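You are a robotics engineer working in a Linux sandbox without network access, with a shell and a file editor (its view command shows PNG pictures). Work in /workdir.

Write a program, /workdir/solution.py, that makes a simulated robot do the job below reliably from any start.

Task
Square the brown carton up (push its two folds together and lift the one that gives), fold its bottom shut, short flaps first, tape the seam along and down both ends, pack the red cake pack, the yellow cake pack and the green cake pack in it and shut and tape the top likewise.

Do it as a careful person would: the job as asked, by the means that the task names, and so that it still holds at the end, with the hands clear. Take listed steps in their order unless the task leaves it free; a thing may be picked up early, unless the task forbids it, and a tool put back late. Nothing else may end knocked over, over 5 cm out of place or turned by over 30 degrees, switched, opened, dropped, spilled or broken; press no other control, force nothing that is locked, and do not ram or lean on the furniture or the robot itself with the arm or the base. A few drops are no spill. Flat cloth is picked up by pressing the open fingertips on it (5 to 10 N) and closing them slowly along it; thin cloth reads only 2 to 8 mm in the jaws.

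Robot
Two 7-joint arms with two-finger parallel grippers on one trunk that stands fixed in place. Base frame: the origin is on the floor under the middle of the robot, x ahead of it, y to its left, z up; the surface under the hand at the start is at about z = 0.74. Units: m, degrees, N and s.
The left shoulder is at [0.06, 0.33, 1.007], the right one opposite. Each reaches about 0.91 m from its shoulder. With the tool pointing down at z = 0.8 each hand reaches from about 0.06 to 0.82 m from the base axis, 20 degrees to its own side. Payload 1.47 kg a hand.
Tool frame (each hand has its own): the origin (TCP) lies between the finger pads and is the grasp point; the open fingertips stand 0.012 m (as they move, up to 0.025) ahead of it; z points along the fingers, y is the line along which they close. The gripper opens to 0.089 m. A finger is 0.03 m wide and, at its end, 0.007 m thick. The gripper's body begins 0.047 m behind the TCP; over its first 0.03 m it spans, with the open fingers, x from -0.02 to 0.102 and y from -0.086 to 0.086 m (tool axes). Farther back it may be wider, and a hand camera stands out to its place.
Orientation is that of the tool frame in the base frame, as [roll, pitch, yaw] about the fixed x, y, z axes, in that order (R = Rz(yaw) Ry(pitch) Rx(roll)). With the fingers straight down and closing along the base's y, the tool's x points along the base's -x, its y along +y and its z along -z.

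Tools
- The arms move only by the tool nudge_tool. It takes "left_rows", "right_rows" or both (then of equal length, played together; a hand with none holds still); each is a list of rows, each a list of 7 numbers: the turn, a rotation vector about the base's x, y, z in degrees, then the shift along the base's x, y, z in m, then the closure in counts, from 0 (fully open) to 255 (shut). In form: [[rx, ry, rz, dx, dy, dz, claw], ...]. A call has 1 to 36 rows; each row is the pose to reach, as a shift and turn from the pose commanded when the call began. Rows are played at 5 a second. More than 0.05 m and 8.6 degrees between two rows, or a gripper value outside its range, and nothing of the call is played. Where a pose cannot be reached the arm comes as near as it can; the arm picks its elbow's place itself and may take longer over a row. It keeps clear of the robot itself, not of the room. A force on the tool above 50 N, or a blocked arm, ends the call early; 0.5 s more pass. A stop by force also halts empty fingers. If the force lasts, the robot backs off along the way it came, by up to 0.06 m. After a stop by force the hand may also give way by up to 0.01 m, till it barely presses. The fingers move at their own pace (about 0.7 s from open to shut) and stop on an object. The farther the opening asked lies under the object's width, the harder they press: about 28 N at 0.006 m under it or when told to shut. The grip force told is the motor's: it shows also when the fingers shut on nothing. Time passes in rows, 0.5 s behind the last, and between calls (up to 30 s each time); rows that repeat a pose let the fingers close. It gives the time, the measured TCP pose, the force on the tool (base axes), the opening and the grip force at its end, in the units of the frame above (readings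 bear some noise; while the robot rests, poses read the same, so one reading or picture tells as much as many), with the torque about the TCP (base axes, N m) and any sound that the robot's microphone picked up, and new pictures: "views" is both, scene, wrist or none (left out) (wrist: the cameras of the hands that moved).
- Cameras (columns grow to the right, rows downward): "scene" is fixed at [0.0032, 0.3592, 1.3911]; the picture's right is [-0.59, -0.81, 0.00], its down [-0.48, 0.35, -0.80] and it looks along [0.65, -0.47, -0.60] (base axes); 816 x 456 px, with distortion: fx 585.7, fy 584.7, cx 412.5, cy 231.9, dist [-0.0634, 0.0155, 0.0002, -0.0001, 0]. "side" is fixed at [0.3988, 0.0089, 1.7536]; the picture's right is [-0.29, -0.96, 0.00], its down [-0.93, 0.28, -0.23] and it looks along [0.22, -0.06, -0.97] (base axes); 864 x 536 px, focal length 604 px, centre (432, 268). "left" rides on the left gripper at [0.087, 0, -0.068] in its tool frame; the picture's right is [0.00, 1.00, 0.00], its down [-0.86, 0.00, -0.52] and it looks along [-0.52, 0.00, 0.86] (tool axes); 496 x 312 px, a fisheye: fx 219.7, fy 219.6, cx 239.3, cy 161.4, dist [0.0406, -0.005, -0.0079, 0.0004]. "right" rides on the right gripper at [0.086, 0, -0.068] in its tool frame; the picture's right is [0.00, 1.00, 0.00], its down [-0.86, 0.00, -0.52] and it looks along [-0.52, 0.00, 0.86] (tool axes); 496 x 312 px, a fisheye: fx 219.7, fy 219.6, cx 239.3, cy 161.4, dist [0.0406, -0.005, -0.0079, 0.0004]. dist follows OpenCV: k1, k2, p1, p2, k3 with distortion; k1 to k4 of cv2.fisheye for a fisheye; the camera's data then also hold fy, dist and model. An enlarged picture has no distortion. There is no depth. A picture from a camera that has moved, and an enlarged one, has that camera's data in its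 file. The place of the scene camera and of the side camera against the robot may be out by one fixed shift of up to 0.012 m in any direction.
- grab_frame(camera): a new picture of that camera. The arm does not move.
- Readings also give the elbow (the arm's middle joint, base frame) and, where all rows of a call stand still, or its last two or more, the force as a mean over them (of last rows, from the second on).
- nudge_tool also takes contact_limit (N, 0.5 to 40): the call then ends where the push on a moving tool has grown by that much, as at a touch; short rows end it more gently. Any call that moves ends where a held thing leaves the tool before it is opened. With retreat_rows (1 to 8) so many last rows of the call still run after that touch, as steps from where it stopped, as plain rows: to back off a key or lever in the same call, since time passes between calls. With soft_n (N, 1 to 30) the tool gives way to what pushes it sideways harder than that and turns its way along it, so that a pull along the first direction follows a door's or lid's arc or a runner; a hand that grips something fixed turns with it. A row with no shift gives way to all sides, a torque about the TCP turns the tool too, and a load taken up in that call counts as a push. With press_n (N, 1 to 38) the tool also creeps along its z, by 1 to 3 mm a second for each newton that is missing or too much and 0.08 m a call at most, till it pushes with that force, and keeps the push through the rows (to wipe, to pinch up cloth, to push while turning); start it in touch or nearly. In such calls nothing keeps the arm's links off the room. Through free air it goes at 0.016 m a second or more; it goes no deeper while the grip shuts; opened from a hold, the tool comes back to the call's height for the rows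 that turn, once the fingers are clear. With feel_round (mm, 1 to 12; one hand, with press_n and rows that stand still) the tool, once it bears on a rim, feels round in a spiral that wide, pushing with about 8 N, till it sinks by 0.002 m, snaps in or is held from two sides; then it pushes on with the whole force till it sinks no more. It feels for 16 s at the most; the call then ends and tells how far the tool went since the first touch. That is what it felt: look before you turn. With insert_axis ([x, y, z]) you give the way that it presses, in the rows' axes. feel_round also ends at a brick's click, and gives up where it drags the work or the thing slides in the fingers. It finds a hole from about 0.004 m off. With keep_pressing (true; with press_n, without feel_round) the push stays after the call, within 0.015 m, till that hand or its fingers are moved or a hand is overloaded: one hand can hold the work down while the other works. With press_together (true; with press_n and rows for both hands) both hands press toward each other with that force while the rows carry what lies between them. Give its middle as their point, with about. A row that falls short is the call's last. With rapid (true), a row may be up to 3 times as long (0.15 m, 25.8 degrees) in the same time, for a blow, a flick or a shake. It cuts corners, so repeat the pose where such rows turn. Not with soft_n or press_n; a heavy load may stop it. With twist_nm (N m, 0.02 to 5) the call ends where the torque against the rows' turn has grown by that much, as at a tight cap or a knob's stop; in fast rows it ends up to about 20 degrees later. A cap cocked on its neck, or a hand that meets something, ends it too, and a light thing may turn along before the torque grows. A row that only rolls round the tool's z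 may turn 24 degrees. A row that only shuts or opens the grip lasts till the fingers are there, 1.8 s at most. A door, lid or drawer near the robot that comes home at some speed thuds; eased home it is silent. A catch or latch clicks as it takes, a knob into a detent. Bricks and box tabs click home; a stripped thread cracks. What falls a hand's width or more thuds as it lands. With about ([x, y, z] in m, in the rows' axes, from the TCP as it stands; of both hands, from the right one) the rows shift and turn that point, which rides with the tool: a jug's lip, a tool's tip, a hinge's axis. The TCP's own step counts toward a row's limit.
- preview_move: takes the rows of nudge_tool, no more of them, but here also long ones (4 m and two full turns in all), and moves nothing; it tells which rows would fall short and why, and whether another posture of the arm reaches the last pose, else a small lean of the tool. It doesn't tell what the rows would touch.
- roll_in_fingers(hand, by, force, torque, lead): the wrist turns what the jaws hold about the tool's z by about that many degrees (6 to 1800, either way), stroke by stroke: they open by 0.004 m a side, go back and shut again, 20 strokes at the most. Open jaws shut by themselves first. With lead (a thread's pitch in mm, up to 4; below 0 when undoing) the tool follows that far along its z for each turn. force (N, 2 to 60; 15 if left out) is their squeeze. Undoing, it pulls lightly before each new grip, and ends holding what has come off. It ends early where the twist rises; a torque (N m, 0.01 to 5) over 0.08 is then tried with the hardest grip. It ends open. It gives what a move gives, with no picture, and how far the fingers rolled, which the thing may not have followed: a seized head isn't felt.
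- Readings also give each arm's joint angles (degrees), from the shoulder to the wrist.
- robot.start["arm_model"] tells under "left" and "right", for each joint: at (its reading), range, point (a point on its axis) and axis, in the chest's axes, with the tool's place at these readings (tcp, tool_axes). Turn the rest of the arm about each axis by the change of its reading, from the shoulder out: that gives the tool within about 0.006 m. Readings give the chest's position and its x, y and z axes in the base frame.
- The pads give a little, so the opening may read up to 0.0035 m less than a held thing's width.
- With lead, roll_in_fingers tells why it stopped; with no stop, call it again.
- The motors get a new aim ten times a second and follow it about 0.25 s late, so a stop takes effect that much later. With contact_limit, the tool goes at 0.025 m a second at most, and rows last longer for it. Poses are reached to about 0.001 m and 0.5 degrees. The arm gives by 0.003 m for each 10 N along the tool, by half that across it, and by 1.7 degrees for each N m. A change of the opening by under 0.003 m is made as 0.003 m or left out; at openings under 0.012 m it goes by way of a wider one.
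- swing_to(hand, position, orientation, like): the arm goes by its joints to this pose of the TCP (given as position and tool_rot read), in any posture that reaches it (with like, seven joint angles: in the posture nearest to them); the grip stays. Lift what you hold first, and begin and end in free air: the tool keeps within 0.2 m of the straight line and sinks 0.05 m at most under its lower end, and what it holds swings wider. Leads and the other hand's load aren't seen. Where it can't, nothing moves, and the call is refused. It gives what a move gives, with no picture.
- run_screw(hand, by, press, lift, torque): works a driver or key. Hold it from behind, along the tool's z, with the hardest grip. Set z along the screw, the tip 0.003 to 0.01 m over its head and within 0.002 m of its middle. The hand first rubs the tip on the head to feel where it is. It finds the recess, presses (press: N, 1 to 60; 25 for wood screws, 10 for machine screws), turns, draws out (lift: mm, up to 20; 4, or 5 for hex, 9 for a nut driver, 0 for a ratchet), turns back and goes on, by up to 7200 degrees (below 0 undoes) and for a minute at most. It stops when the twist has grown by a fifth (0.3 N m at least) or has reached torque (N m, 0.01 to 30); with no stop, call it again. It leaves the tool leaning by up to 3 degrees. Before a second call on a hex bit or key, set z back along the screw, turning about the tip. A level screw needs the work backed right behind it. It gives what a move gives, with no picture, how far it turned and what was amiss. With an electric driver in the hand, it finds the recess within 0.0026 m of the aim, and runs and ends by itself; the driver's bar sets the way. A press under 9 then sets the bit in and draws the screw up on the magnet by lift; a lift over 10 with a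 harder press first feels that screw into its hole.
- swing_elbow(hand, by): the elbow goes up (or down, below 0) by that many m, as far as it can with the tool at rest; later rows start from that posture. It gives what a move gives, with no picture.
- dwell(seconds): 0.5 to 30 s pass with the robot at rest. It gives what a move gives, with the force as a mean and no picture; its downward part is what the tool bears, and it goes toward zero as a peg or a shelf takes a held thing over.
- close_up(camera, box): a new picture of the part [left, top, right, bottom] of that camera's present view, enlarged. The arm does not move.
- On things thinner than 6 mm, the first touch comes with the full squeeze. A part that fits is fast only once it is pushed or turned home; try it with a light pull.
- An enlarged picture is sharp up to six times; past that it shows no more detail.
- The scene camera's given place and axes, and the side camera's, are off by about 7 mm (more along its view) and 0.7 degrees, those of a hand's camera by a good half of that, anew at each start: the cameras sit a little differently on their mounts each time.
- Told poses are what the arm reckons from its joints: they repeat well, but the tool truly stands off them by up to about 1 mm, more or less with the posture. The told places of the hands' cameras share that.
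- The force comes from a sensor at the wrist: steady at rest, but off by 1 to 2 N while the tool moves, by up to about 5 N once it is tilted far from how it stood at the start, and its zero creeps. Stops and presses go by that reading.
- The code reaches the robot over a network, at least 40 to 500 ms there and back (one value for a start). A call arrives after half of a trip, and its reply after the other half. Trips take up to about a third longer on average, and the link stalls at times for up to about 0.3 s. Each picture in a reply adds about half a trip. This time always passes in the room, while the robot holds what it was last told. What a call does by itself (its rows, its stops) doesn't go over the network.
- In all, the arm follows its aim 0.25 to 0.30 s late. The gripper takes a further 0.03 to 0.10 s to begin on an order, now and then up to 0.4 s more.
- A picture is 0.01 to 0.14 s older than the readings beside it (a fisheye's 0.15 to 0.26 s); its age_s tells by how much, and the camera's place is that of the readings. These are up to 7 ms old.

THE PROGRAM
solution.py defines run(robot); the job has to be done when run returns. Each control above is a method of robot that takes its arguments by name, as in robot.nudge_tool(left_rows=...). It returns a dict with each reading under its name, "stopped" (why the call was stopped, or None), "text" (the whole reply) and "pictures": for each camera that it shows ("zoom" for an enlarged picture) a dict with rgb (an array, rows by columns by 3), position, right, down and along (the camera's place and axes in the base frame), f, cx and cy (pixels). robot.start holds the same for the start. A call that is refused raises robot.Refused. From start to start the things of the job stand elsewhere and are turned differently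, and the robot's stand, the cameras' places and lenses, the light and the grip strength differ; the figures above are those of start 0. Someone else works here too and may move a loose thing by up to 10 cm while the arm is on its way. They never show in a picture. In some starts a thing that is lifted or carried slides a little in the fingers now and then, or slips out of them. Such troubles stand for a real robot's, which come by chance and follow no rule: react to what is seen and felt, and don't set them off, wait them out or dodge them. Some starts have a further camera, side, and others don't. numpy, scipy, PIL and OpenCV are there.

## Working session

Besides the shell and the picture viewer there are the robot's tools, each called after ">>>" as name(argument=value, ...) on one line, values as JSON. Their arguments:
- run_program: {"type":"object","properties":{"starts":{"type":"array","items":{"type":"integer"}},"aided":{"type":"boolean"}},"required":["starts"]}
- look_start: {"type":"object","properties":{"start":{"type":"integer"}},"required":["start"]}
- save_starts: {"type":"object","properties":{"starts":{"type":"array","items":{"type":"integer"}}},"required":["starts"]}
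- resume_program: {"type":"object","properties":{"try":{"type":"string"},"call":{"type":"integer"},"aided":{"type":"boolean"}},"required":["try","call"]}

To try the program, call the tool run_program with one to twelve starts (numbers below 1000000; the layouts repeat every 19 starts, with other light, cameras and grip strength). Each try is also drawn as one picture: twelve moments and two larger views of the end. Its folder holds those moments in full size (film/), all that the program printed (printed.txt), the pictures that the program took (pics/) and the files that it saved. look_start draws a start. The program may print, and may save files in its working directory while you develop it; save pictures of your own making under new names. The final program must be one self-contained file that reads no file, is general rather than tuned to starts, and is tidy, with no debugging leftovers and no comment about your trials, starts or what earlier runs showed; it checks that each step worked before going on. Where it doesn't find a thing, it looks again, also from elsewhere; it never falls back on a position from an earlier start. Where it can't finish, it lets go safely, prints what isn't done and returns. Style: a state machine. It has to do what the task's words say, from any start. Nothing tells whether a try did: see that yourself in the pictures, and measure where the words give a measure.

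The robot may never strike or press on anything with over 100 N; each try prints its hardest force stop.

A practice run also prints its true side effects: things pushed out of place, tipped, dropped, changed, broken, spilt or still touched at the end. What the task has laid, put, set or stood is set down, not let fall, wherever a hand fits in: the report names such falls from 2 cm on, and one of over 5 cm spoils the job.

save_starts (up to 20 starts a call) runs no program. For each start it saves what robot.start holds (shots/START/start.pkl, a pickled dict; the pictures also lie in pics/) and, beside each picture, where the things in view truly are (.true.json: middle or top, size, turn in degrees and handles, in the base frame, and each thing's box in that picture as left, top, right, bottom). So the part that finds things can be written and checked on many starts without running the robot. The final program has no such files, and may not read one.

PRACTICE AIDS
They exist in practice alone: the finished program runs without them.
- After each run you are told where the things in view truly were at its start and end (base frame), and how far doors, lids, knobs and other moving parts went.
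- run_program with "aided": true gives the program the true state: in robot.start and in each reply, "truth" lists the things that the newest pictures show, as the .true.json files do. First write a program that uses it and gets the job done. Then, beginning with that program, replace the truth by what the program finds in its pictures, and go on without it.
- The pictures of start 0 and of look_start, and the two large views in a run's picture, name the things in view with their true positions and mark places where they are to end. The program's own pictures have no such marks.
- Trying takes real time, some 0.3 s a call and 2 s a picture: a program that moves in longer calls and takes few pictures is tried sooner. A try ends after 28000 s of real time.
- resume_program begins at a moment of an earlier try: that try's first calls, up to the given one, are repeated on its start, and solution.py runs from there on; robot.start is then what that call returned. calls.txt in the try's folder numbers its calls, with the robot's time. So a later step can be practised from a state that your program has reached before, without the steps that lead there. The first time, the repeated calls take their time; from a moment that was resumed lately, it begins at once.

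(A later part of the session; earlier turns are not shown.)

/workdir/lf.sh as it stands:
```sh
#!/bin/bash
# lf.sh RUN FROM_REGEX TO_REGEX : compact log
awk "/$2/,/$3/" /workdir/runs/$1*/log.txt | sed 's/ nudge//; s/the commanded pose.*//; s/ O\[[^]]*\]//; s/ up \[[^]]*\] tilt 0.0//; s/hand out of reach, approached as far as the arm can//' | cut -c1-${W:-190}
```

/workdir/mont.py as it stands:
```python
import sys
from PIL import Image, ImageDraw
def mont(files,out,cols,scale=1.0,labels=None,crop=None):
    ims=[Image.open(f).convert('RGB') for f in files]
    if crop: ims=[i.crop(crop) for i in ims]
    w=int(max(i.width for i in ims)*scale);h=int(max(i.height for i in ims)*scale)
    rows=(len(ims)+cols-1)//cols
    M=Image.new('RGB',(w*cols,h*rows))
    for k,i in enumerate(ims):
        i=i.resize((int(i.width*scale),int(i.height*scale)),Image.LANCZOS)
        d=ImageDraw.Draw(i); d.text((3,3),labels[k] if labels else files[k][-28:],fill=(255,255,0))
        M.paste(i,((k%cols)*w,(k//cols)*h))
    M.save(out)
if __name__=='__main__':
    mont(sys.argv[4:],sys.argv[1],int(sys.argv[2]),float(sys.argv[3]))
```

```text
start 46: the program ran to its end; ended at 1708 s after 1015 calls; force stops 0; side effects: none; picture: runs/057_start46/film.png
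truly, at the start (base frame, m): brown carton middle [0.46, -0.169, 0.742], turned -76.0 degrees; red cake pack middle [0.443, 0.039, 0.759], turned -107.0 degrees; brown carton inside top [0.422, -0.178, 0.823], turned -76.0 degrees; yellow cake pack middle [0.556, 0.036, 0.759], turned -109.0 degrees; green cake pack middle [0.781, 0.057, 0.759], turned -73.0 degrees; brown carton left bottom flap middle [0.374, -0.164, 0.748], turned to 0.0 degrees (shut 90.0, open 0.0); brown carton left wall middle [0.454, -0.144, 0.748], turned to 2.0 degrees (shut 90.0, open 0.0); brown carton front bottom flap middle [0.376, -0.189, 0.742], turned to 0.0 degrees (shut 90.0, open 0.0); brown carton left top flap middle [0.534, -0.125, 0.748], turned to 0.0 degrees (shut 90.0, open 0.0); brown carton back bottom flap middle [0.414, -0.344, 0.751], turned to 0.0 degrees (shut 90.0, open 0.0); brown carton back wall middle [0.497, -0.324, 0.751], turned to 178.0 degrees (shut 90.0, open 0.0); brown carton front top flap middle [0.544, -0.149, 0.742], turned to 0.0 degrees (shut 90.0, open 0.0); brown carton back top flap middle [0.581, -0.304, 0.751], turned to 0.0 degrees (shut 90.0, open 0.0)
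truly, at the end (base frame, m): brown carton middle [0.585, -0.109, 0.787], turned -74.0 degrees; red cake pack middle [0.527, -0.209, 0.766], turned -162.0 degrees; brown carton inside top [0.507, -0.131, 0.748], turned -74.0 degrees; yellow cake pack middle [0.486, -0.061, 0.766], turned -162.0 degrees; green cake pack middle [0.507, -0.135, 0.766], turned -164.0 degrees; brown carton left top flap middle [0.491, -0.07, 0.829], turned to 90.0 degrees (shut 90.0, open 0.0); brown carton right top flap middle [0.524, -0.199, 0.829], turned to 90.0 degrees (shut 90.0, open 0.0); brown carton back top flap middle [0.469, -0.149, 0.833], turned to 90.3 degrees (shut 90.0, open 0.0); brown carton left wall middle [0.478, -0.032, 0.787], turned to 87.6 degrees (shut 90.0, open 0.0); brown carton front top flap middle [0.546, -0.12, 0.833], turned to 90.3 degrees (shut 90.0, open 0.0); brown carton right wall middle [0.537, -0.237, 0.787], turned to 87.6 degrees (shut 90.0, open 0.0); brown carton back wall middle [0.43, -0.16, 0.787], turned to 92.4 degrees (shut 90.0, open 0.0); brown carton left bottom flap middle [0.491, -0.07, 0.745], turned to 89.7 degrees (shut 90.0, open 0.0); brown carton front bottom flap middle [0.546, -0.12, 0.742], turned to 90.0 degrees (shut 90.0, open 0.0); brown carton back bottom flap middle [0.469, -0.149, 0.742], turned to 90.0 degrees (shut 90.0, open 0.0); leaflet middle [0.848, -0.254, 0.873], turned -94.0 degrees
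truly, parts that move: brown carton left bottom flap turns from 90 (shut) to 0 (open) degrees: 0 at the start, 0 to 123.1 on the way, 89.7 at the end; brown carton left wall turns from 90 (shut) to 0 (open) degrees: 2 at the start, 2 to 135 on the way, 87.6 at the end; brown carton front bottom flap turns from 90 (shut) to 0 (open) degrees: 0 at the start, 0 to 90.3 on the way, 90 at the end; brown carton left top flap turns from 90 (shut) to 0 (open) degrees: 0 at the start, 0 to 114.7 on the way, 90 at the end; brown carton back bottom flap turns from 90 (shut) to 0 (open) degrees: 0 at the start, 0 to 90.3 on the way, 90 at the end; brown carton back wall turns from 90 (shut) to 0 (open) degrees: 178 at the start, 45 to 178 on the way, 92.4 at the end; brown carton front top flap turns from 90 (shut) to 0 (open) degrees: 0 at the start, -48.9 to 90.3 on the way, 90.3 at the end; brown carton back top flap turns from 90 (shut) to 0 (open) degrees: 0 at the start, -48.2 to 90.3 on the way, 90.3 at the end

start 47: the program ran to its end; ended at 1500 s after 928 calls; force stops 0; side effects: none; picture: runs/057_start47/film.png
truly, at the start (base frame, m): red cake pack middle [0.452, 0.172, 0.759], turned -117.0 degrees; brown carton inside top [0.651, -0.047, 0.823], turned -88.0 degrees; yellow cake pack middle [0.597, 0.147, 0.759], turned 83.0 degrees; green cake pack middle [0.678, 0.295, 0.759], turned 162.0 degrees; brown carton back bottom flap middle [0.61, -0.209, 0.751], turned to 0.0 degrees (shut 90.0, open 0.0); brown carton front bottom flap middle [0.604, -0.049, 0.742], turned to 0.0 degrees (shut 90.0, open 0.0); brown carton right bottom flap middle [0.615, -0.234, 0.745], turned to -0.0 degrees (shut 90.0, open 0.0); brown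 carton left bottom flap middle [0.607, -0.024, 0.748], turned to 0.0 degrees (shut 90.0, open 0.0); brown carton back wall middle [0.696, -0.206, 0.751], turned to 178.0 degrees (shut 90.0, open 0.0); brown carton right wall middle [0.697, -0.231, 0.745], turned to 2.0 degrees (shut 90.0, open 0.0); brown carton left wall middle [0.689, -0.021, 0.748], turned to 2.0 degrees (shut 90.0, open 0.0); brown carton back top flap middle [0.783, -0.203, 0.751], turned to 0.0 degrees (shut 90.0, open 0.0)
truly, at the end (base frame, m): brown carton middle [0.6, -0.104, 0.787], turned -71.0 degrees; red cake pack middle [0.551, -0.204, 0.766], turned -159.0 degrees; yellow cake pack middle [0.496, -0.06, 0.766], turned 21.0 degrees; green cake pack middle [0.525, -0.132, 0.766], turned -161.0 degrees; brown carton right top flap middle [0.544, -0.195, 0.829], turned to 90.0 degrees (shut 90.0, open 0.0); brown carton left top flap middle [0.503, -0.069, 0.829], turned to 90.0 degrees (shut 90.0, open 0.0); brown carton right wall middle [0.558, -0.233, 0.787], turned to 88.3 degrees (shut 90.0, open 0.0); brown carton left wall middle [0.489, -0.031, 0.787], turned to 88.3 degrees (shut 90.0, open 0.0); brown carton front top flap middle [0.562, -0.117, 0.833], turned to 90.3 degrees (shut 90.0, open 0.0); brown carton back top flap middle [0.485, -0.148, 0.833], turned to 90.3 degrees (shut 90.0, open 0.0); brown carton left bottom flap middle [0.503, -0.069, 0.745], turned to 89.7 degrees (shut 90.0, open 0.0); brown carton back wall middle [0.447, -0.161, 0.787], turned to 91.7 degrees (shut 90.0, open 0.0); brown carton front bottom flap middle [0.562, -0.117, 0.742], turned to 90.0 degrees (shut 90.0, open 0.0); brown carton back bottom flap middle [0.485, -0.148, 0.742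], turned to 90.0 degrees (shut 90.0, open 0.0); blue tape gun middle [0.673, -0.508, 0.769], turned -17.0 degrees
truly, parts that move: brown carton back bottom flap turns from 90 (shut) to 0 (open) degrees: 0 at the start, 0 to 90.3 on the way, 90 at the end; brown carton front bottom flap turns from 90 (shut) to 0 (open) degrees: 0 at the start, 0 to 90.3 on the way, 90 at the end; brown carton right bottom flap turns from 90 (shut) to 0 (open) degrees: -0 at the start, -0.1 to 121.9 on the way, 89.7 at the end; brown carton left bottom flap turns from 90 (shut) to 0 (open) degrees: 0 at the start, 0 to 122.5 on the way, 89.7 at the end; brown carton back wall turns from 90 (shut) to 0 (open) degrees: 178 at the start, 45 to 178 on the way, 91.7 at the end; brown carton right wall turns from 90 (shut) to 0 (open) degrees: 2 at the start, 2 to 135 on the way, 88.3 at the end; brown carton left wall turns from 90 (shut) to 0 (open) degrees: 2 at the start, 2 to 135 on the way, 88.3 at the end; brown carton back top flap turns from 90 (shut) to 0 (open) degrees: 0 at the start, -52.5 to 90.3 on the way, 90.3 at the end

start 49: the program ran to its end; ended at 1375 s after 728 calls; force stops 0; side effects: none; picture: runs/057_start49/film.png
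truly, at the start (base frame, m): brown carton middle [0.516, -0.253, 0.742], turned -75.0 degrees; red cake pack middle [0.475, 0.22, 0.759], turned -20.0 degrees; brown carton inside top [0.478, -0.263, 0.823], turned -75.0 degrees; yellow cake pack middle [0.634, -0.013, 0.759], turned -73.0 degrees; green cake pack middle [0.425, -0.033, 0.759], turned -165.0 degrees; brown carton left wall middle [0.51, -0.228, 0.748], turned to 2.0 degrees (shut 90.0, open 0.0); brown carton back wall middle [0.556, -0.407, 0.751], turned to 178.0 degrees (shut 90.0, open 0.0); brown carton front bottom flap middle [0.433, -0.274, 0.742], turned to 0.0 degrees (shut 90.0, open 0.0); brown carton left bottom flap middle [0.43, -0.249, 0.748], turned to 0.0 degrees (shut 90.0, open 0.0); brown carton back bottom flap middle [0.473, -0.429, 0.751], turned to 0.0 degrees (shut 90.0, open 0.0); brown carton right wall middle [0.563, -0.432, 0.745], turned to 2.0 degrees (shut 90.0, open 0.0); brown carton left top flap middle [0.59, -0.208, 0.748], turned to 0.0 degrees (shut 90.0, open 0.0); brown carton right bottom flap middle [0.483, -0.452, 0.745], turned to -0.0 degrees (shut 90.0, open 0.0); brown carton front top flap middle [0.6, -0.231, 0.742], turned to 0.0 degrees (shut 90.0, open 0.0); brown carton back top flap middle [0.64, -0.386, 0.751], turned to 0.0 degrees (shut 90.0, open 0.0); brown carton right top flap middle [0.643, -0.411, 0.745], turned to -0.0 degrees (shut 90.0, open 0.0)
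truly, at the end (base frame, m): brown carton middle [0.59, -0.109, 0.787], turned -72.0 degrees; red cake pack middle [0.541, -0.209, 0.766], turned -160.0 degrees; brown carton inside top [0.512, -0.135, 0.748], turned -72.0 degrees; yellow cake pack middle [0.487, -0.065, 0.766], turned -160.0 degrees; green cake pack middle [0.513, -0.136, 0.766], turned 18.0 degrees; brown carton right top flap middle [0.533, -0.2, 0.829], turned to 90.0 degrees (shut 90.0, open 0.0); brown carton left top flap middle [0.493, -0.074, 0.829], turned to 90.0 degrees (shut 90.0, open 0.0); brown carton right wall middle [0.547, -0.239, 0.787], turned to 88.3 degrees (shut 90.0, open 0.0); brown carton left wall middle [0.479, -0.036, 0.787], turned to 88.3 degrees (shut 90.0, open 0.0); brown carton front top flap middle [0.551, -0.122, 0.833], turned to 90.3 degrees (shut 90.0, open 0.0); brown carton back top flap middle [0.475, -0.153, 0.833], turned to 90.3 degrees (shut 90.0, open 0.0); brown carton left bottom flap middle [0.493, -0.074, 0.745], turned to 89.7 degrees (shut 90.0, open 0.0); brown carton back wall middle [0.436, -0.165, 0.787], turned to 91.7 degrees (shut 90.0, open 0.0); brown carton front bottom flap middle [0.551, -0.122, 0.742], turned to 90.0 degrees (shut 90.0, open 0.0); brown carton back bottom flap middle [0.475, -0.153, 0.742], turned to 90.0 degrees (shut 90.0, open 0.0); leaflet middle [0.9, -0.254, 0.873], turned -91.0 degrees
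truly, parts that move: brown carton left wall turns from 90 (shut) to 0 (open) degrees: 2 at the start, 2 to 135 on the way, 88.3 at the end; brown carton back wall turns from 90 (shut) to 0 (open) degrees: 178 at the start, 45 to 178 on the way, 91.7 at the end; brown carton front bottom flap turns from 90 (shut) to 0 (open) degrees: 0 at the start, 0 to 90.3 on the way, 90 at the end; brown carton left bottom flap turns from 90 (shut) to 0 (open) degrees: 0 at the start, 0 to 125.8 on the way, 89.7 at the end; brown carton back bottom flap turns from 90 (shut) to 0 (open) degrees: 0 at the start, 0 to 90.3 on the way, 90 at the end; brown carton right wall turns from 90 (shut) to 0 (open) degrees: 2 at the start, 2 to 135 on the way, 88.3 at the end; brown carton left top flap turns from 90 (shut) to 0 (open) degrees: 0 at the start, 0 to 115.9 on the way, 90 at the end; brown carton right bottom flap turns from 90 (shut) to 0 (open) degrees: -0 at the start, -0 to 120.3 on the way, 89.7 at the end

start 50: the program ran to its end; ended at 1245 s after 743 calls; force stops 0; side effects: none; picture: runs/057_start50/film.png
truly, at the start (base frame, m): brown carton middle [0.52, -0.17, 0.742], turned -90.0 degrees; red cake pack middle [0.412, 0.166, 0.759], turned 98.0 degrees; brown carton inside top [0.48, -0.17, 0.823], turned -90.0 degrees; yellow cake pack middle [0.525, 0.075, 0.759], turned -93.0 degrees; green cake pack middle [0.682, 0.142, 0.759], turned -30.0 degrees; brown carton back top flap middle [0.606, -0.33, 0.751], turned to 0.0 degrees (shut 90.0, open 0.0); brown carton back wall middle [0.52, -0.33, 0.751], turned to 178.0 degrees (shut 90.0, open 0.0); brown carton front top flap middle [0.606, -0.17, 0.742], turned to 0.0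 degrees (shut 90.0, open 0.0); brown carton left top flap middle [0.602, -0.145, 0.748], turned to 0.0 degrees (shut 90.0, open 0.0); brown carton left wall middle [0.52, -0.145, 0.748], turned to 2.0 degrees (shut 90.0, open 0.0); brown carton back bottom flap middle [0.434, -0.33, 0.751], turned to 0.0 degrees (shut 90.0, open 0.0); brown carton front bottom flap middle [0.434, -0.17, 0.742], turned to 0.0 degrees (shut 90.0, open 0.0); brown carton left bottom flap middle [0.438, -0.145, 0.748], turned to 0.0 degrees (shut 90.0, open 0.0); leaflet middle [0.869, -0.25, 0.873], turned -90.0 degrees; blue tape gun middle [0.528, -0.585, 0.769], turned 0.0 degrees
truly, at the end (base frame, m): brown carton middle [0.579, -0.105, 0.787], turned -72.0 degrees; red cake pack middle [0.529, -0.204, 0.766], turned 20.0 degrees; brown carton inside top [0.501, -0.131, 0.748], turned -72.0 degrees; yellow cake pack middle [0.482, -0.058, 0.766], turned -160.0 degrees; green cake pack middle [0.504, -0.132, 0.766], turned 19.0 degrees; brown carton left top flap middle [0.482, -0.069, 0.829], turned to 90.0 degrees (shut 90.0, open 0.0); brown carton right top flap middle [0.522, -0.195, 0.829], turned to 90.0 degrees (shut 90.0, open 0.0); brown carton left wall middle [0.468, -0.031, 0.787], turned to 88.8 degrees (shut 90.0, open 0.0); brown carton right wall middle [0.535, -0.234, 0.787], turned to 88.8 degrees (shut 90.0, open 0.0); brown carton back top flap middle [0.463, -0.147, 0.833], turned to 90.3 degrees (shut 90.0, open 0.0); brown carton front top flap middle [0.54, -0.118, 0.833], turned to 90.3 degrees (shut 90.0, open 0.0); brown carton back wall middle [0.425, -0.159, 0.787], turned to 91.2 degrees (shut 90.0, open 0.0); brown carton left bottom flap middle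 [0.482, -0.069, 0.745], turned to 89.7 degrees (shut 90.0, open 0.0); brown carton back bottom flap middle [0.463, -0.147, 0.742], turned to 90.0 degrees (shut 90.0, open 0.0); brown carton front bottom flap middle [0.54, -0.118, 0.742], turned to 90.0 degrees (shut 90.0, open 0.0); blue tape gun middle [0.531, -0.588, 0.769], turned 0.0 degrees
truly, parts that move: brown carton back top flap turns from 90 (shut) to 0 (open) degrees: 0 at the start, -46.2 to 90.3 on the way, 90.3 at the end; brown carton back wall turns from 90 (shut) to 0 (open) degrees: 178 at the start, 45 to 178 on the way, 91.2 at the end; brown carton front top flap turns from 90 (shut) to 0 (open) degrees: 0 at the start, -50 to 90.3 on the way, 90.3 at the end; brown carton left top flap turns from 90 (shut) to 0 (open) degrees: 0 at the start, 0 to 114.5 on the way, 90 at the end; brown carton left wall turns from 90 (shut) to 0 (open) degrees: 2 at the start, 2 to 135 on the way, 88.8 at the end; brown carton back bottom flap turns from 90 (shut) to 0 (open) degrees: 0 at the start, 0 to 90.3 on the way, 90 at the end; brown carton front bottom flap turns from 90 (shut) to 0 (open) degrees: 0 at the start, 0 to 90.3 on the way, 90 at the end; brown carton left bottom flap turns from 90 (shut) to 0 (open) degrees: 0 at the start, 0 to 122.2 on the way, 89.7 at the end

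start 51: the program ran to its end; ended at 1397 s after 808 calls; force stops 0; side effects: none; picture: runs/057_start51/film.png
truly, at the start (base frame, m): red cake pack middle [0.493, 0.042, 0.759], turned 147.0 degrees; brown carton inside top [0.639, -0.207, 0.823], turned -76.0 degrees; yellow cake pack middle [0.661, 0.105, 0.759], turned -113.0 degrees; green cake pack middle [0.806, 0.07, 0.759], turned 41.0 degrees; brown carton left bottom flap middle [0.592, -0.193, 0.748], turned to 0.0 degrees (shut 90.0, open 0.0); brown carton front bottom flap middle [0.594, -0.218, 0.742], turned to 0.0 degrees (shut 90.0, open 0.0); brown carton left wall middle [0.672, -0.173, 0.748], turned to 2.0 degrees (shut 90.0, open 0.0); brown carton back bottom flap middle [0.632, -0.374, 0.751], turned to 0.0 degrees (shut 90.0, open 0.0)
truly, at the end (base frame, m): brown carton middle [0.622, -0.112, 0.787], turned -76.0 degrees; red cake pack middle [0.568, -0.207, 0.766], turned -165.0 degrees; brown carton inside top [0.543, -0.132, 0.748], turned -76.0 degrees; yellow cake pack middle [0.527, -0.059, 0.766], turned -165.0 degrees; green cake pack middle [0.542, -0.134, 0.766], turned 14.0 degrees; brown carton right top flap middle [0.558, -0.198, 0.829], turned to 90.0 degrees (shut 90.0, open 0.0); brown carton left top flap middle [0.529, -0.069, 0.829], turned to 90.0 degrees (shut 90.0, open 0.0); brown carton right wall middle [0.569, -0.238, 0.787], turned to 88.5 degrees (shut 90.0, open 0.0); brown carton left wall middle [0.518, -0.03, 0.787], turned to 88.5 degrees (shut 90.0, open 0.0); brown carton front top flap middle [0.583, -0.122, 0.833], turned to 90.3 degrees (shut 90.0, open 0.0); brown carton back top flap middle [0.504,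 -0.146, 0.833], turned to 90.3 degrees (shut 90.0, open 0.0); brown carton left bottom flap middle [0.529, -0.069, 0.745], turned to 89.7 degrees (shut 90.0, open 0.0); brown carton back wall middle [0.464, -0.155, 0.787], turned to 91.5 degrees (shut 90.0, open 0.0); brown carton front bottom flap middle [0.583, -0.122, 0.742], turned to 90.0 degrees (shut 90.0, open 0.0); brown carton back bottom flap middle [0.504, -0.146, 0.742], turned to 90.0 degrees (shut 90.0, open 0.0); blue tape gun middle [0.672, -0.57, 0.769], turned 1.0 degrees
truly, parts that move: brown carton left bottom flap turns from 90 (shut) to 0 (open) degrees: 0 at the start, 0 to 121.9 on the way, 89.7 at the end; brown carton front bottom flap turns from 90 (shut) to 0 (open) degrees: 0 at the start, 0 to 90.3 on the way, 90 at the end; brown carton left wall turns from 90 (shut) to 0 (open) degrees: 2 at the start, 2 to 133.8 on the way, 88.5 at the end; brown carton back bottom flap turns from 90 (shut) to 0 (open) degrees: 0 at the start, 0 to 90.3 on the way, 90 at the end; brown carton back wall turns from 90 (shut) to 0 (open) degrees: 178 at the start, 46.2 to 178 on the way, 91.5 at the end; brown carton left top flap turns from 90 (shut) to 0 (open) degrees: 0 at the start, 0 to 114.2 on the way, 90 at the end; brown carton front top flap turns from 90 (shut) to 0 (open) degrees: 0 at the start, -54.3 to 90.3 on the way, 90.3 at the end; brown carton back top flap turns from 90 (shut) to 0 (open) degrees: 0 at the start, -41.9 to 90.3 on the way, 90.3 at the end

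start 54: the program ran to its end; ended at 1427 s after 821 calls; force stops 0; side effects: none; picture: runs/057_start54/film.png
truly, at the start (base frame, m): brown carton middle [0.618, -0.069, 0.742], turned -78.0 degrees; red cake pack middle [0.495, 0.146, 0.759], turned 55.0 degrees; brown carton inside top [0.579, -0.077, 0.823], turned -78.0 degrees; yellow cake pack middle [0.64, 0.224, 0.759], turned -105.0 degrees; green cake pack middle [0.778, 0.148, 0.759], turned 38.0 degrees; brown carton left bottom flap middle [0.532, -0.062, 0.748], turned to 0.0 degrees (shut 90.0, open 0.0); brown carton front bottom flap middle [0.534, -0.087, 0.742], turned to 0.0 degrees (shut 90.0, open 0.0); brown carton back bottom flap middle [0.567, -0.243, 0.751], turned to 0.0 degrees (shut 90.0, open 0.0); brown carton right bottom flap middle [0.577, -0.267, 0.745], turned to -0.0 degrees (shut 90.0, open 0.0); brown carton left wall middle [0.613, -0.044, 0.748], turned to 2.0 degrees (shut 90.0, open 0.0); brown carton back wall middle [0.652, -0.225, 0.751], turned to 178.0 degrees (shut 90.0, open 0.0); brown carton right wall middle [0.657, -0.25, 0.745], turned to 2.0 degrees (shut 90.0, open 0.0); brown carton left top flap middle [0.693, -0.027, 0.748], turned to 0.0 degrees (shut 90.0, open 0.0); brown carton front top flap middle [0.703, -0.051, 0.742], turned to 0.0 degrees (shut 90.0, open 0.0); brown carton back top flap middle [0.736, -0.207, 0.751], turned to 0.0 degrees (shut 90.0, open 0.0); brown carton right top flap middle [0.738, -0.232, 0.745], turned to -0.0 degrees (shut 90.0, open 0.0)
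truly, at the end (base frame, m): brown carton middle [0.606, -0.098, 0.787], turned -71.0 degrees; red cake pack middle [0.554, -0.199, 0.766], turned 20.0 degrees; brown carton inside top [0.528, -0.124, 0.748], turned -71.0 degrees; yellow cake pack middle [0.503, -0.053, 0.766], turned -160.0 degrees; green cake pack middle [0.529, -0.124, 0.766], turned 18.0 degrees; brown carton right top flap middle [0.549, -0.189, 0.829], turned to 90.0 degrees (shut 90.0, open 0.0); brown carton left top flap middle [0.509, -0.063, 0.829], turned to 90.0 degrees (shut 90.0, open 0.0); brown carton right wall middle [0.563, -0.227, 0.787], turned to 88.5 degrees (shut 90.0, open 0.0); brown carton left wall middle [0.495, -0.025, 0.787], turned to 88.5 degrees (shut 90.0, open 0.0); brown carton front top flap middle [0.567, -0.111, 0.833], turned to 90.3 degrees (shut 90.0, open 0.0); brown carton back top flap middle [0.49, -0.141, 0.833], turned to 90.3 degrees (shut 90.0, open 0.0); brown carton left bottom flap middle [0.509, -0.063, 0.745], turned to 89.7 degrees (shut 90.0, open 0.0); brown carton back wall middle [0.452, -0.154, 0.787], turned to 91.5 degrees (shut 90.0, open 0.0); blue tape gun middle [0.577, -0.487, 0.769], turned -14.0 degrees; brown carton front bottom flap middle [0.567, -0.111, 0.742], turned to 90.0 degrees (shut 90.0, open 0.0); brown carton back bottom flap middle [0.49, -0.141, 0.742], turned to 90.0 degrees (shut 90.0, open 0.0)
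truly, parts that move: brown carton left bottom flap turns from 90 (shut) to 0 (open) degrees: 0 at the start, 0 to 124.3 on the way, 89.7 at the end; brown carton front bottom flap turns from 90 (shut) to 0 (open) degrees: 0 at the start, 0 to 90.3 on the way, 90 at the end; brown carton back bottom flap turns from 90 (shut) to 0 (open) degrees: 0 at the start, 0 to 90.3 on the way, 90 at the end; brown carton right bottom flap turns from 90 (shut) to 0 (open) degrees: -0 at the start, -0.1 to 122.1 on the way, 89.7 at the end; brown carton left wall turns from 90 (shut) to 0 (open) degrees: 2 at the start, 2 to 135 on the way, 88.5 at the end; brown carton back wall turns from 90 (shut) to 0 (open) degrees: 178 at the start, 45 to 178 on the way, 91.5 at the end; brown carton right wall turns from 90 (shut) to 0 (open) degrees: 2 at the start, 2 to 135 on the way, 88.5 at the end; brown carton left top flap turns from 90 (shut) to 0 (open) degrees: 0 at the start, 0 to 115.8 on the way, 90 at the end
```

```bash
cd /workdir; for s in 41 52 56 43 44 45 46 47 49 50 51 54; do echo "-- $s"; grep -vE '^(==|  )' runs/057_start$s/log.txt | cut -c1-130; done
```

```text
-- 41
taped [1 1 1 1 1 1 1 1 1 1 1 1 1 1 1 1 1 1]
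taped [1 1 1 1 1 1 1 1 1 1 1 1 1 1 1 1 1 1]
The carton is packed, and taped at both ends.
-- 52
taped [1 1 1 1 1 1 1 1 1 1 1 1 1 1 1 1 1 1]
tape: stopped (right hand): the held thing left the tool; the commanded pose is now the measured one
fetch_gun: stopped in row 7 (right hand): the force on the tool passed its limit at 50 N (the readings are from after the stop); t
find_gun: the tape gun is not to be seen
find_gun: the tape gun is not to be seen
find_gun: the tape gun is not to be seen
find_gun: the tape gun is not to be seen
Not done: shutting and taping its top, seeing to what has slipped
-- 56
taped [1 1 1 1 1 1 1 1 1 1 1 1 1 1 1 1 1 1]
taped [1 1 1 1 1 1 1 1 1 1 1 1 1 1 1 1 1 1]
The carton is packed, and taped at both ends.
-- 43
tape: stopped (right hand): the held thing left the tool; the commanded pose is now the measured one
taped [1 1 1 1 1 1 1 1 1 1 1 1 1 1 1 1 1 1]
pack: the yellow pack does not come to rest on the floor
taped [1 1 1 1 1 1 1 1 1 1 1 1 1 1 1 1 1 1]
The carton is packed, and taped at both ends.
-- 44
taped [1 1 1 1 1 1 1 1 1 1 1 1 1 1 1 1 1 1]
taped [1 1 1 1 1 1 1 1 1 1 1 1 1 1 1 1 1 1]
The carton is packed, and taped at both ends.
-- 45
taped [1 1 1 1 1 1 1 1 1 1 1 1 1 1 1 1 1 1]
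taped [1 1 1 1 1 1 1 1 1 1 1 1 1 1 1 1 1 1]
The carton is packed, and taped at both ends.
-- 46
tape: stopped in row 4 (right hand): the held thing left the tool; the commanded pose is now the measured one
taped [1 1 1 1 1 1 1 1 1 1 1 1 1 1 1 1 1 1]
pack: stopped (left hand): the held thing left the tool; the commanded pose is now the measured one
taped [1 1 1 1 1 1 1 1 1 1 1 1 1 1 1 1 0 0]
taped [1 1 1 1 1 1 1 1 1 1 1 1 1 1 1 1 1 1]
The carton is packed, and taped at both ends.
-- 47
taped [1 1 1 1 1 1 1 1 1 1 1 1 1 1 1 1 1 1]
pack: the fingers do not go down round the yellow pack
taped [1 1 1 1 1 1 1 1 1 1 1 1 1 1 1 0 0 0]
taped [1 1 1 1 1 1 1 1 1 1 1 1 1 1 1 0 0 0]
taped [1 1 1 1 1 1 1 1 1 1 1 1 1 1 1 1 1 1]
The carton is packed, and taped at both ends.
-- 49
taped [1 1 1 1 1 1 1 1 1 1 1 1 1 1 1 1 1 1]
taped [1 1 1 1 1 1 1 1 1 1 1 1 1 1 1 1 1 1]
The carton is packed, and taped at both ends.
-- 50
taped [1 1 1 1 1 1 1 1 1 1 1 1 1 1 1 1 1 1]
pack: the red pack has left the jaws
taped [1 1 1 1 1 1 1 1 1 1 1 1 1 1 1 1 1 1]
The carton is packed, and taped at both ends.
-- 51
true_up: the carton has moved
true_up: the carton has moved
true_up: the carton has moved
taped [1 1 1 1 1 1 1 1 1 1 1 1 1 1 1 1 1 1]
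taped [1 1 1 1 1 1 1 1 1 1 1 1 1 1 1 1 1 1]
The carton is packed, and taped at both ends.
-- 54
taped [1 1 1 1 1 1 1 1 1 1 1 1 1 1 1 1 1 1]
taped [1 1 1 1 1 1 1 1 1 1 1 1 1 1 1 1 0 0]
taped [1 1 1 1 1 1 1 1 1 1 1 1 1 1 1 1 1 1]
The carton is packed, and taped at both ends.
```

```bash
cd /workdir; W=210 ./lf.sh 057_start52 "^tape: stopped" "^== end" | grep -v "true \[" | head -70; grep -B12 "^tape: stopped" runs/057_start52/log.txt | cut -c1-200
```

```text
tape: stopped (right hand): the held thing left the tool; 
== recover call 665 t=1078 cpu=154
      [666] t=1080 L[ 0.529 -0.021  0.983] F[-1.3  0.4 -1. ] w0.0888 g0 
== find_gun call 666 t=1080 cpu=154
      [672] t=1090 R[ 0.651 -0.521  1.098] F[0.  0.6 0. ] w0.0888 g0 
   fit Carton[ 0.558 -0.111][-72.6  88.6  87.   87.   54.8  50.7] q0.86/477
   fallen Gun[ 0.824 -0.293][145.742  17.156 223.704   0.042] q0.61/181
== fetch_gun call 681 t=1098 cpu=157
    plan right (0, -30) [1.5 1.  1.5 1.5] [  2.  38.   3.  88. -10.  25.  12.]
      [682] t=1102 R[ 0.594 -0.485  1.098] F[ 0.   0.6 -0.1] w0.0436 g0 
      [686] swing right [ 2. 34.  4. 84. -9. 32. 10.] -> [  2.  38.   3.  88. -10.  25.  12.] 0.9s gaps 0.000 0.213 
   fit Gun[ 0.926 -0.425][315.36   17.156 223.704   0.042] q0.47/33
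      [689] t=1112 R[ 0.794 -0.274  0.842] F[ 0.9 -1.5 10.3] w0.0492 g4 
      [690] t=1113 R[ 0.795 -0.274  0.839] F[ 0.9 -0.6  4.9] w0.0485 g1 stopped=stopped in row 1 (right hand): the held thing left the tool; 
      [691] t=1114 R[ 0.794 -0.272  0.834] F[ 1.3 -1.4 11.9] w0.0495 g3 
      [692] t=1115 R[ 0.795 -0.272  0.834] F[ 1.7 -1.7 14.8] w0.0495 g4 
      [693] t=1116 R[ 0.795 -0.273  0.834] F[ 2.1 -2.  17.4] w0.0502 g4 
      [694] t=1117 R[ 0.796 -0.273  0.834] F[ 2.6 -1.6 18.4] w0.0502 g4 
      [695] t=1118 R[ 0.796 -0.273  0.833] F[ 3.  -2.6 19.4] w0.0502 g4 
      [696] t=1120 R[ 0.754 -0.304  0.829] F[-0.9  1.   3.9] w0.0465 g3 stopped=stopped in row 7 (right hand): the force on the tool passed its limit at 50 N (the readings are from after the stop); 
fetch_gun: stopped in row 7 (right hand): the force on the tool passed its limit at 50 N (the readings are from after the stop); 
== recover call 696 t=1120 cpu=159
      [697] t=1121 R[ 0.752 -0.3    0.838] F[-0.8  1.2  4.1] w0.0475 g1 stopped=stopped in row 2 (right hand): the held thing left the tool; 
      [698] t=1124 R[ 0.748 -0.3    0.972] F[ 0.6  0.6 -0.3] w0.0432 g0 
== find_gun call 698 t=1124 cpu=159
      [701] t=1130 R[ 0.527 -0.503  1.11 ] F[ 0.5  1.  -0.5] w0.0888 g0 
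   fit Carton[ 0.558 -0.109][-72.   88.5  87.   87.   56.5  51.3] q0.75/390
== topple_gun call 714 t=1145 cpu=162
    plan right (0, -15) [0.1 1.5 1.5 1.5] [ 25.  30. -35.  93.  23.  49. -18.]
      [715] t=1150 R[ 0.624 -0.14   1.11 ] F[0.2 0.3 0.2] w0.0000 g20 
      [719] t=1165 R[ 0.757 -0.295  0.932] F[ 0.5  0.8 -0.3] w0.0000 g19 
== find_gun call 719 t=1165 cpu=163
      [720] swing right [ 26.  40. -33.  76.  25.  55. -10.] -> [ 28.  34. -36.  74.  21.  63.  -8.] 1.1s gaps 0.012 0.236 
      [722] swing right [ 27.  33. -35.  75.  21.  63.  -8.] -> [  33.   39. -108.   83.   70.  118.   75.] 3.2s gaps 0.080 0.263 GOT [  34.   37. -106.   83.   66.  115.   76.]
      [723] t=1171 R[ 0.526 -0.509  1.177] F[ 0.8  1.1 -0.5] w0.0888 g0 
find_gun: the tape gun is not to be seen
== recover call 729 t=1176 cpu=163
== find_gun call 729 t=1176 cpu=163
find_gun: the tape gun is not to be seen
== recover call 735 t=1182 cpu=163
== find_gun call 735 t=1182 cpu=163
find_gun: the tape gun is not to be seen
== recover call 741 t=1188 cpu=164
== find_gun call 741 t=1188 cpu=164
find_gun: the tape gun is not to be seen
Not done: shutting and taping its top, seeing to what has slipped
== end call 747 t=1194 cpu=164 Carton[ 0.557 -0.107][-72.6  88.1  87.   87.   53.4  50.4] q0.94/317 red[ 0.582 -0.182 20.211] q0.83/53 yellow[ 0.532 -0.037 18.431] q0.61/57 green[ 0.557 -0.111 18.431] q0.63/38 
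      [652] nudge t=1056 R[ 0.606 -0.499  0.77 ] F[ 0.8  0.8 -0.1] w0.0680 g0 
      [653] nudge t=1058 R[ 0.606 -0.5    0.77 ] F[ 1.2  0.9 -0.2] w0.0221 g25 
      [654] nudge t=1060 R[ 0.605 -0.5    0.815] F[ 0.8  1.  -4.5] w0.0221 g24 
== tape call 654 t=1060 cpu=152
   true [656] C[ 0.559 -0.109  0.787] O[ 0.559 -0.107] yaw -72.8 up [-0.  1. -0.] tilt 0.0 th 88.4 bb=90 bt=53 fb=90 ft=53 lb=90 lt=88 rb=90 rt=88 red[0.583, -0.183, 0.766]-161 yellow[0.542, -0.034, 0
   feel [-0.004  0.003  0.445  0.003] q0.66/81
    plan left (0.08, -40, 60, 180) [0.4 1.5 1.5 1.5] [ -25.   62.   60.   83.   11.   62. -101.]
    plan left (0.075, 45, 1) [1.5 1.5 1.5 1.5] [  36.   30.  -23.   94. -111.  -51.  -98.]
      [662] swing right [  -6.   24.  -19.  123.  101.   38. -130.] -> [  72.  -49.  -89.  151.   72.  -12. -115.] 4.5s gaps 0.039 0.296 GOT [  72.  -47.  -89.  150.   75.  -10. -118.]
      [664] swing right [  72.  -47.  -89.  150.   75.  -10. -118.] -> [ 108.  -50. -122.   97.    1.   28. -150.] 3.3s gaps 0.038 0.296 GOT [ 107.  -51. -120.   97.   -3.   28. -148.]
      [665] swing t=1078 R[ 0.685 -0.436  0.981] F[1.1 1.7 0.2] w0.0000 g14 stopped=stopped (right hand): the held thing left the tool; the commanded pose is now the measured one
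      [665] swing right [ 107.  -51. -120.   97.   -3.   28. -148.] -> [  85.  -37.  -80.  130.  -61.   25. -154.] 1.5s gaps 0.036 0.226 GOT [  97.  -46. -102.  111.  -29.   27. -150.]
tape: stopped (right hand): the held thing left the tool; the commanded pose is now the measured one
```

```bash
cd /workdir; ls runs/057_start52/pics | tail -42 | grep png | tr '\n' ' '; awk '/^tape: stopped/,0' runs/057_start52/log.txt | grep "true \[" | sed 's/C\[.*green[^ ]* [^ ]* [^ ]*//' | cut -c1-160; grep -n "class Gun" -A72 dev/f_eyes.py; grep -B2 -A3 "== take_gun" runs/057_start52/log.txt | grep -i gun | cut -c1-200
```

```text
668_right.png 693_left.png 694_right.png 697_right.png 705_right.png 711_right.png 730_right.png 733_right.png 737_right.png 744_right.png 760_right.png 764_right.png 771_right.png 782_right.png 786_right.png 789_right.png 792_right.png 795_right.png 799_right.png 802_right.png 805_right.png    true [674]  blue[0.812, -0.318, 0.814]150/90
   true [677]  blue[0.812, -0.318, 0.814]150/90
   true [681]  blue[0.812, -0.318, 0.814]150/90
   true [688]  blue[0.812, -0.318, 0.814]150/90
   true [703]  blue[0.761, -0.33, 0.827]145/90
   true [707]  blue[0.761, -0.33, 0.827]145/90
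   true [714]  blue[0.761, -0.33, 0.827]145/90
   true [725]  blue[0.804, -0.213, 0.769]-148
   true [729]  blue[0.804, -0.213, 0.769]-148
   true [732]  blue[0.804, -0.213, 0.769]-148
   true [735]  blue[0.804, -0.213, 0.769]-148
   true [738]  blue[0.804, -0.213, 0.769]-148
   true [741]  blue[0.804, -0.213, 0.769]-148
   true [744]  blue[0.804, -0.213, 0.769]-148
   true [747]  blue[0.804, -0.213, 0.769]-148
336:class Gun(Thing):
337-    """The tape gun: x runs along the handle toward the roller, z along the roll's axle, away from the side plate.
338-
339-    It belongs on that plate. Its last three numbers count only after a fall: its pitch, its roll, how far it is raised."""
340-    name, yaws, period = 'tape gun', np.arange(-180, 180, 6), 360
341-    HANDLE, ROLL, ROLLER = np.array([[-0.0915, -0.0175, 0.029], [0.033, 0.01, 0.029], [0.140, -0.049, 0.029]])
342-    NOSE = ROLLER + 0.012 * X
343-    ROLLER_RADIUS = 0.014
344-
345-    def __init__(self, x, y, yaw, *tumble):
346-        self.spread = np.array([0.05, 0.05, 20, *((15, 15, 0.03) if tumble else (0, 0, 0))])
347-        self.tolerance = 0.018 if tumble else 0.007
348-        super().__init__(x, y, yaw, *(tumble or (0, 0, 0)))
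349-        self.marks = self.marks[(self.marks[:, 0] == 0) | (self.marks[:, 1] != 0)]  # of the discs, only the rims
350-
351-    def pose(self):
352-        x, y, yaw, pitch, roll, rise = self.numbers
353-        axes = turn(Z, yaw) @ turn(Y, pitch) @ turn(X, roll)
354-        return axes, [x, y, TABLE + rise] + self.ROLL[2] * (Z - axes[:, 2])
355-
356-    def balls(self):
357-        return np.array([*((*(self.ROLL + 0.028 * heading(a)), 0.031) for a in range(0, 360, 60)),
358-                         (0.14, -0.049, 0.042, 0.016), (0.14, -0.049, 0.016, 0.016), (0.105, -0.03, 0.029, 0.028),
359-                         (-0.14, -0.0175, 0.029, 0.018), (-0.11, -0.0175, 0.029, 0.018)])
360-
361-    @staticmethod
362-    @functools.cache
363-    def parts():
364-        return [('blue', box(Gun.HANDLE + 0.0025 * X, EYE, [0.128, 0.022, 0.028])),
365-                *((f'blue hub {s}', b) for s in (-1, 1) for b in disc(Gun.ROLL + s * 0.0248 * Z, 0.0365, 0.002)),
366-                *(('tape', b) for b in disc(Gun.ROLL, 0.053, 0.0496)),
367-                ('', box([0.115, -0.042, 0.027], EYE, [0.078, 0.042, 0.05])),
368-                ('', box([0.012, -0.011, 0.001], EYE, [0.105, 0.064, 0.002])),
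369-                ('', box([0.085, -0.028, 0.001], turn(Z, -44), [0.1, 0.04, 0.002]))]
370-
371-    def pattern(self):
372-        return [('blue', 0.04, (-0.15, -0.03, -0.029, -0.006), 1), ('blue', 0.053, (0.005, 0.061, -0.018, 0.038), 1),
373-                ('tape', 0.053, (-0.02, 0.086, -0.043, 0.063), 1)]
374-
375-    def bulk(self):
376-        return placed([self.parts()[0][1], box([0.067, 0, 0.029], EYE, [0.174, 0.125, 0.058])], *self.pose())
377-
378-    def settle(self):
379-        """Bring a fallen gun that seems to lie about on the table exactly onto it, and tell whether it can lie as it seems."""
380-        lowest = corners(self.boxes())[:, 2].min() - TABLE
381-        if abs(lowest) < 0.02:
382-            self.numbers[5] -= lowest
383-        self.spread[3:] = 0
384-        return lowest > -0.02
385-
386-    def guesses(self, views, count=8):
387-        """Poses of any kind near to here that have the handle where all views show blue, and the roll in its place."""
388-        def share(kind, points):
389-            sums = sum(v.read(np.dstack([v.kinds[kind] * v.free, v.free]), points) for v in views)
390-            return sums[..., 0] / np.maximum(sums[..., 1], 2)
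391-
392-        grid = np.mgrid[-0.45:0.45:0.008, -0.45:0.45:0.008, 0.012:0.3:0.008].reshape(3, -1).T + [*self.numbers[:2], TABLE]
393-        blue, chance = grid[share('blue', grid) > 0.6], np.random.default_rng(0)
394-        if not len(blue):
395-            return []
396-        ends = chance.choice(blue, (2, 40000))
397-        tail, head = ends[:, np.argsort(np.abs(np.linalg.norm(ends[1] - ends[0], axis=1) - 0.09))[:6000]]
398-        line = head - tail
399-        angles = np.column_stack([bearing(line.T), -bearing([np.hypot(*line.T[:2]), line[:, 2]]), 45 * chance.integers(8, size=len(line))])
400-        turns = Rotation.from_euler('ZYX', angles, degrees=True).as_matrix()
401-
402-        def at(points):
403-            return tail[:, None] + (np.array(points) - self.HANDLE + 0.052 * X) @ turns.transpose(0, 2, 1)
404-
405-        ring = at([self.ROLL + 0.043 * heading(a) for a in range(-20, 201, 44)])
406-        scores = (2 * share('blue', at([self.HANDLE + s * X for s in np.linspace(-0.055, 0.045, 6)])).mean(1)
407-                  - 0.5 * share('blue', at([self.HANDLE - 0.072 * X]))[:, 0] + share('tape', ring).mean(1)
408-                  + 0.3 * share('pack', at([self.ROLLER]))[:, 0])
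== take_gun call 206 t=338 cpu=47
== take_gun call 630 t=1020 cpu=145
```

```bash
cd /workdir; P=runs/057_start52/pics; python3 mont.py v/a.png 3 0.9 $P/733_right.png $P/737_right.png $P/744_right.png $P/760_right.png $P/782_right.png $P/786_right.png; sed -n 408,417p dev/f_eyes.py
```

```text
                  + 0.3 * share('pack', at([self.ROLLER]))[:, 0])
        scores -= 30 * shortfall(ring[..., 2].min(1), TABLE - 0.005)
        middles, found = at([self.ROLL * Z])[:, 0], []
        for _ in range(count):
            k = scores.argmax()
            found.append(Gun(*middles[k, :2], *angles[k], middles[k, 2] - TABLE - self.ROLL[2]))
            scores[(np.abs(wrap(angles - angles[k])).max(1) < 30) & (np.linalg.norm(middles - middles[k], axis=1) < 0.05)] = -1
        return found
```

View /workdir/v/a.png

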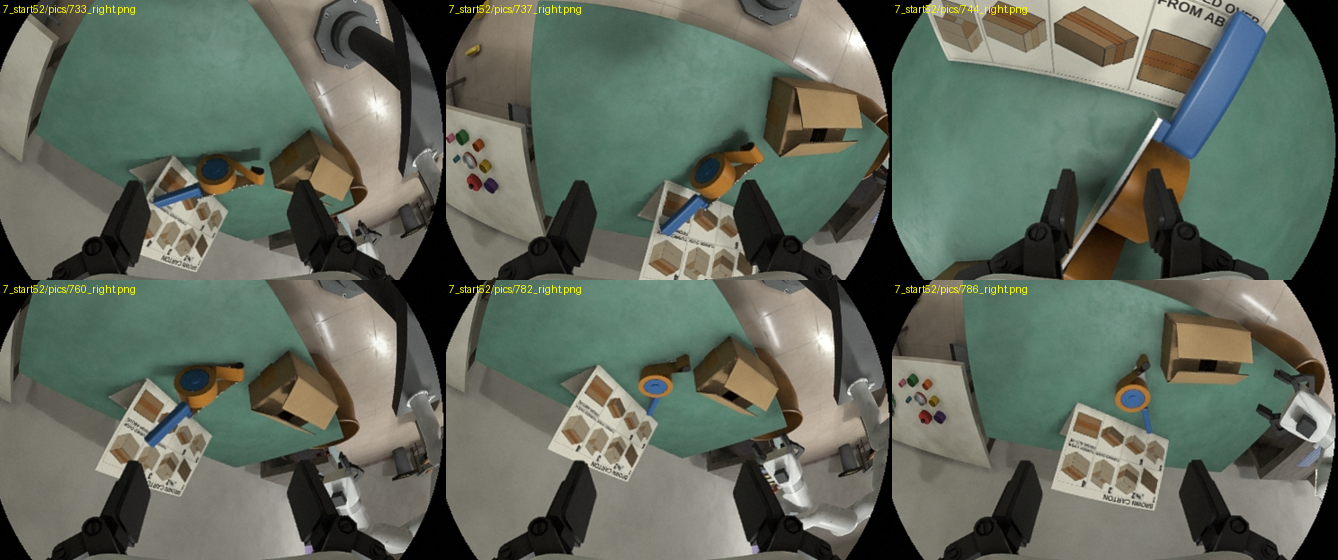

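```bash
cd /workdir; for s in 43 46; do echo "--- $s"; grep -B3 "^tape: stopped" runs/057_start$s/log.txt | cut -c1-170; awk '/^tape: stopped/,/== take_stock/' runs/057_start$s/log.txt | grep -E "^==|fallen|blue\[|feel" | sed 's/C\[.*blue/blue/' | cut -c1-120 | uniq -f2; done; ls dev/*.py | tr '\n' ' '; grep -l "guesses" dev/*.py
```

```text
--- 43
      [231] swing left [ -33.   37.  114.  101.  -50.   83. -127.] -> [-67.   8. 108. 121.  20.  33. -47.] 5.2s gaps 0.061 0.080 GOT [-63.  10. 105. 121.  16.  32. -44.]
      [234] swing t=416 R[ 0.456 -0.621  0.876] F[ 0.1 -2.3 -1.1] w0.0000 g16 stopped=stopped (right hand): the held thing left the tool; the commanded pose is now the me
      [234] swing right [  52.  -22. -109.  146.   54.   32. -133.] -> [  79.  -54. -115.   96.  -16.   59. -112.] 1.6s gaps 0.040 0.407 GOT [  63.  -33. -112.  127.   28
tape: stopped (right hand): the held thing left the tool; the commanded pose is now the measured one
== recover call 234 t=416 cpu=61
== find_gun call 235 t=420 cpu=61
   fallen Gun[ 0.506 -0.621][42.708 -1.351  3.534  0.004] q0.71/374
== fetch_gun call 248 t=435 cpu=66
   true [257] blue[0.505, -0.623, 0.769]43
   true [265] blue[0.468, -0.514, 0.782]16/5
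   feel [-0.003  0.018  6.743  0.002] q0.61/93
== find_gun call 269 t=474 cpu=71
== take_stock call 281 t=489 cpu=75
--- 46
      [256] nudge t=424 L[ 0.468 -0.053  0.939] F[-1.8  1.1 10.4] w0.0568 g2 
      [257] nudge t=425 L[ 0.469 -0.052  0.938] F[-3.3  3.2 19.3] w0.0580 g6 
      [258] nudge t=427 R[ 0.542 -0.283  1.08 ] F[ 1.8  1.1 -1.2] w0.0000 g16 stopped=stopped in row 4 (right hand): the held thing left the tool; the commanded pose is n
tape: stopped in row 4 (right hand): the held thing left the tool; the commanded pose is now the measured one
== recover call 258 t=427 cpu=69
== find_gun call 259 t=430 cpu=69
   true [270] blue[0.531, -0.567, 0.767]139/175
   fallen Gun[ 0.524 -0.569][139.227  -2.91  182.325  -0.002] q0.65/156
== fetch_gun call 283 t=466 cpu=79
   true [289] blue[0.525, -0.579, 0.768]137/174
   true [295] blue[0.454, -0.501, 1.001]143/128
   feel [ 0.    0.   55.91  0.  ] q0.00/0
   true [301] blue[0.703, -0.659, 0.974]-25/61
   feel [ 0.    0.   58.91  0.  ] q0.00/0
== find_gun call 305 t=528 cpu=85
   true [312] blue[0.627, -0.625, 0.769]-25
== take_stock call 319 t=546 cpu=90
dev/base0.py dev/c1.py dev/d1.py dev/d10.py dev/d11.py dev/d12.py dev/d13.py dev/d2.py dev/d3.py dev/d4.py dev/d5.py dev/d6.py dev/d7.py dev/d8.py dev/d9.py dev/dry.py dev/drylib.py dev/e1.py dev/e10.py dev/e11.py dev/e12.py dev/e13.py dev/e14.py dev/e15.py dev/e16.py dev/e17.py dev/e18.py dev/e19.py dev/e2.py dev/e20.py dev/e21.py dev/e22.py dev/e23.py dev/e3.py dev/e4.py dev/e5.py dev/e6.py dev/e7.py dev/e8.py dev/e9.py dev/explain.py dev/f_arm.py dev/f_dbg.py dev/f_eyes.py dev/f_hands.py dev/f_head.py dev/f_job.py dev/fold.py dev/g1.py dev/g2.py dev/g3.py dev/gun.py dev/kin.py dev/lay.py dev/p0.py dev/p1.py dev/p2.py dev/room.py dev/s1.py dev/s2.py dev/s3.py dev/scan1.py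 dev/sq.py dev/t0.py dev/t1.py dev/t2.py dev/t3.py dev/t4.py dev/t5.py dev/t6.py dev/v1.py dev/v2.py dev/v3.py dev/v4.py dev/vw.py dev/x1.py dev/x2.py dev/x7.py dev/xs.py dev/f_eyes.py
dev/f_job.py
dev/g2.py
```

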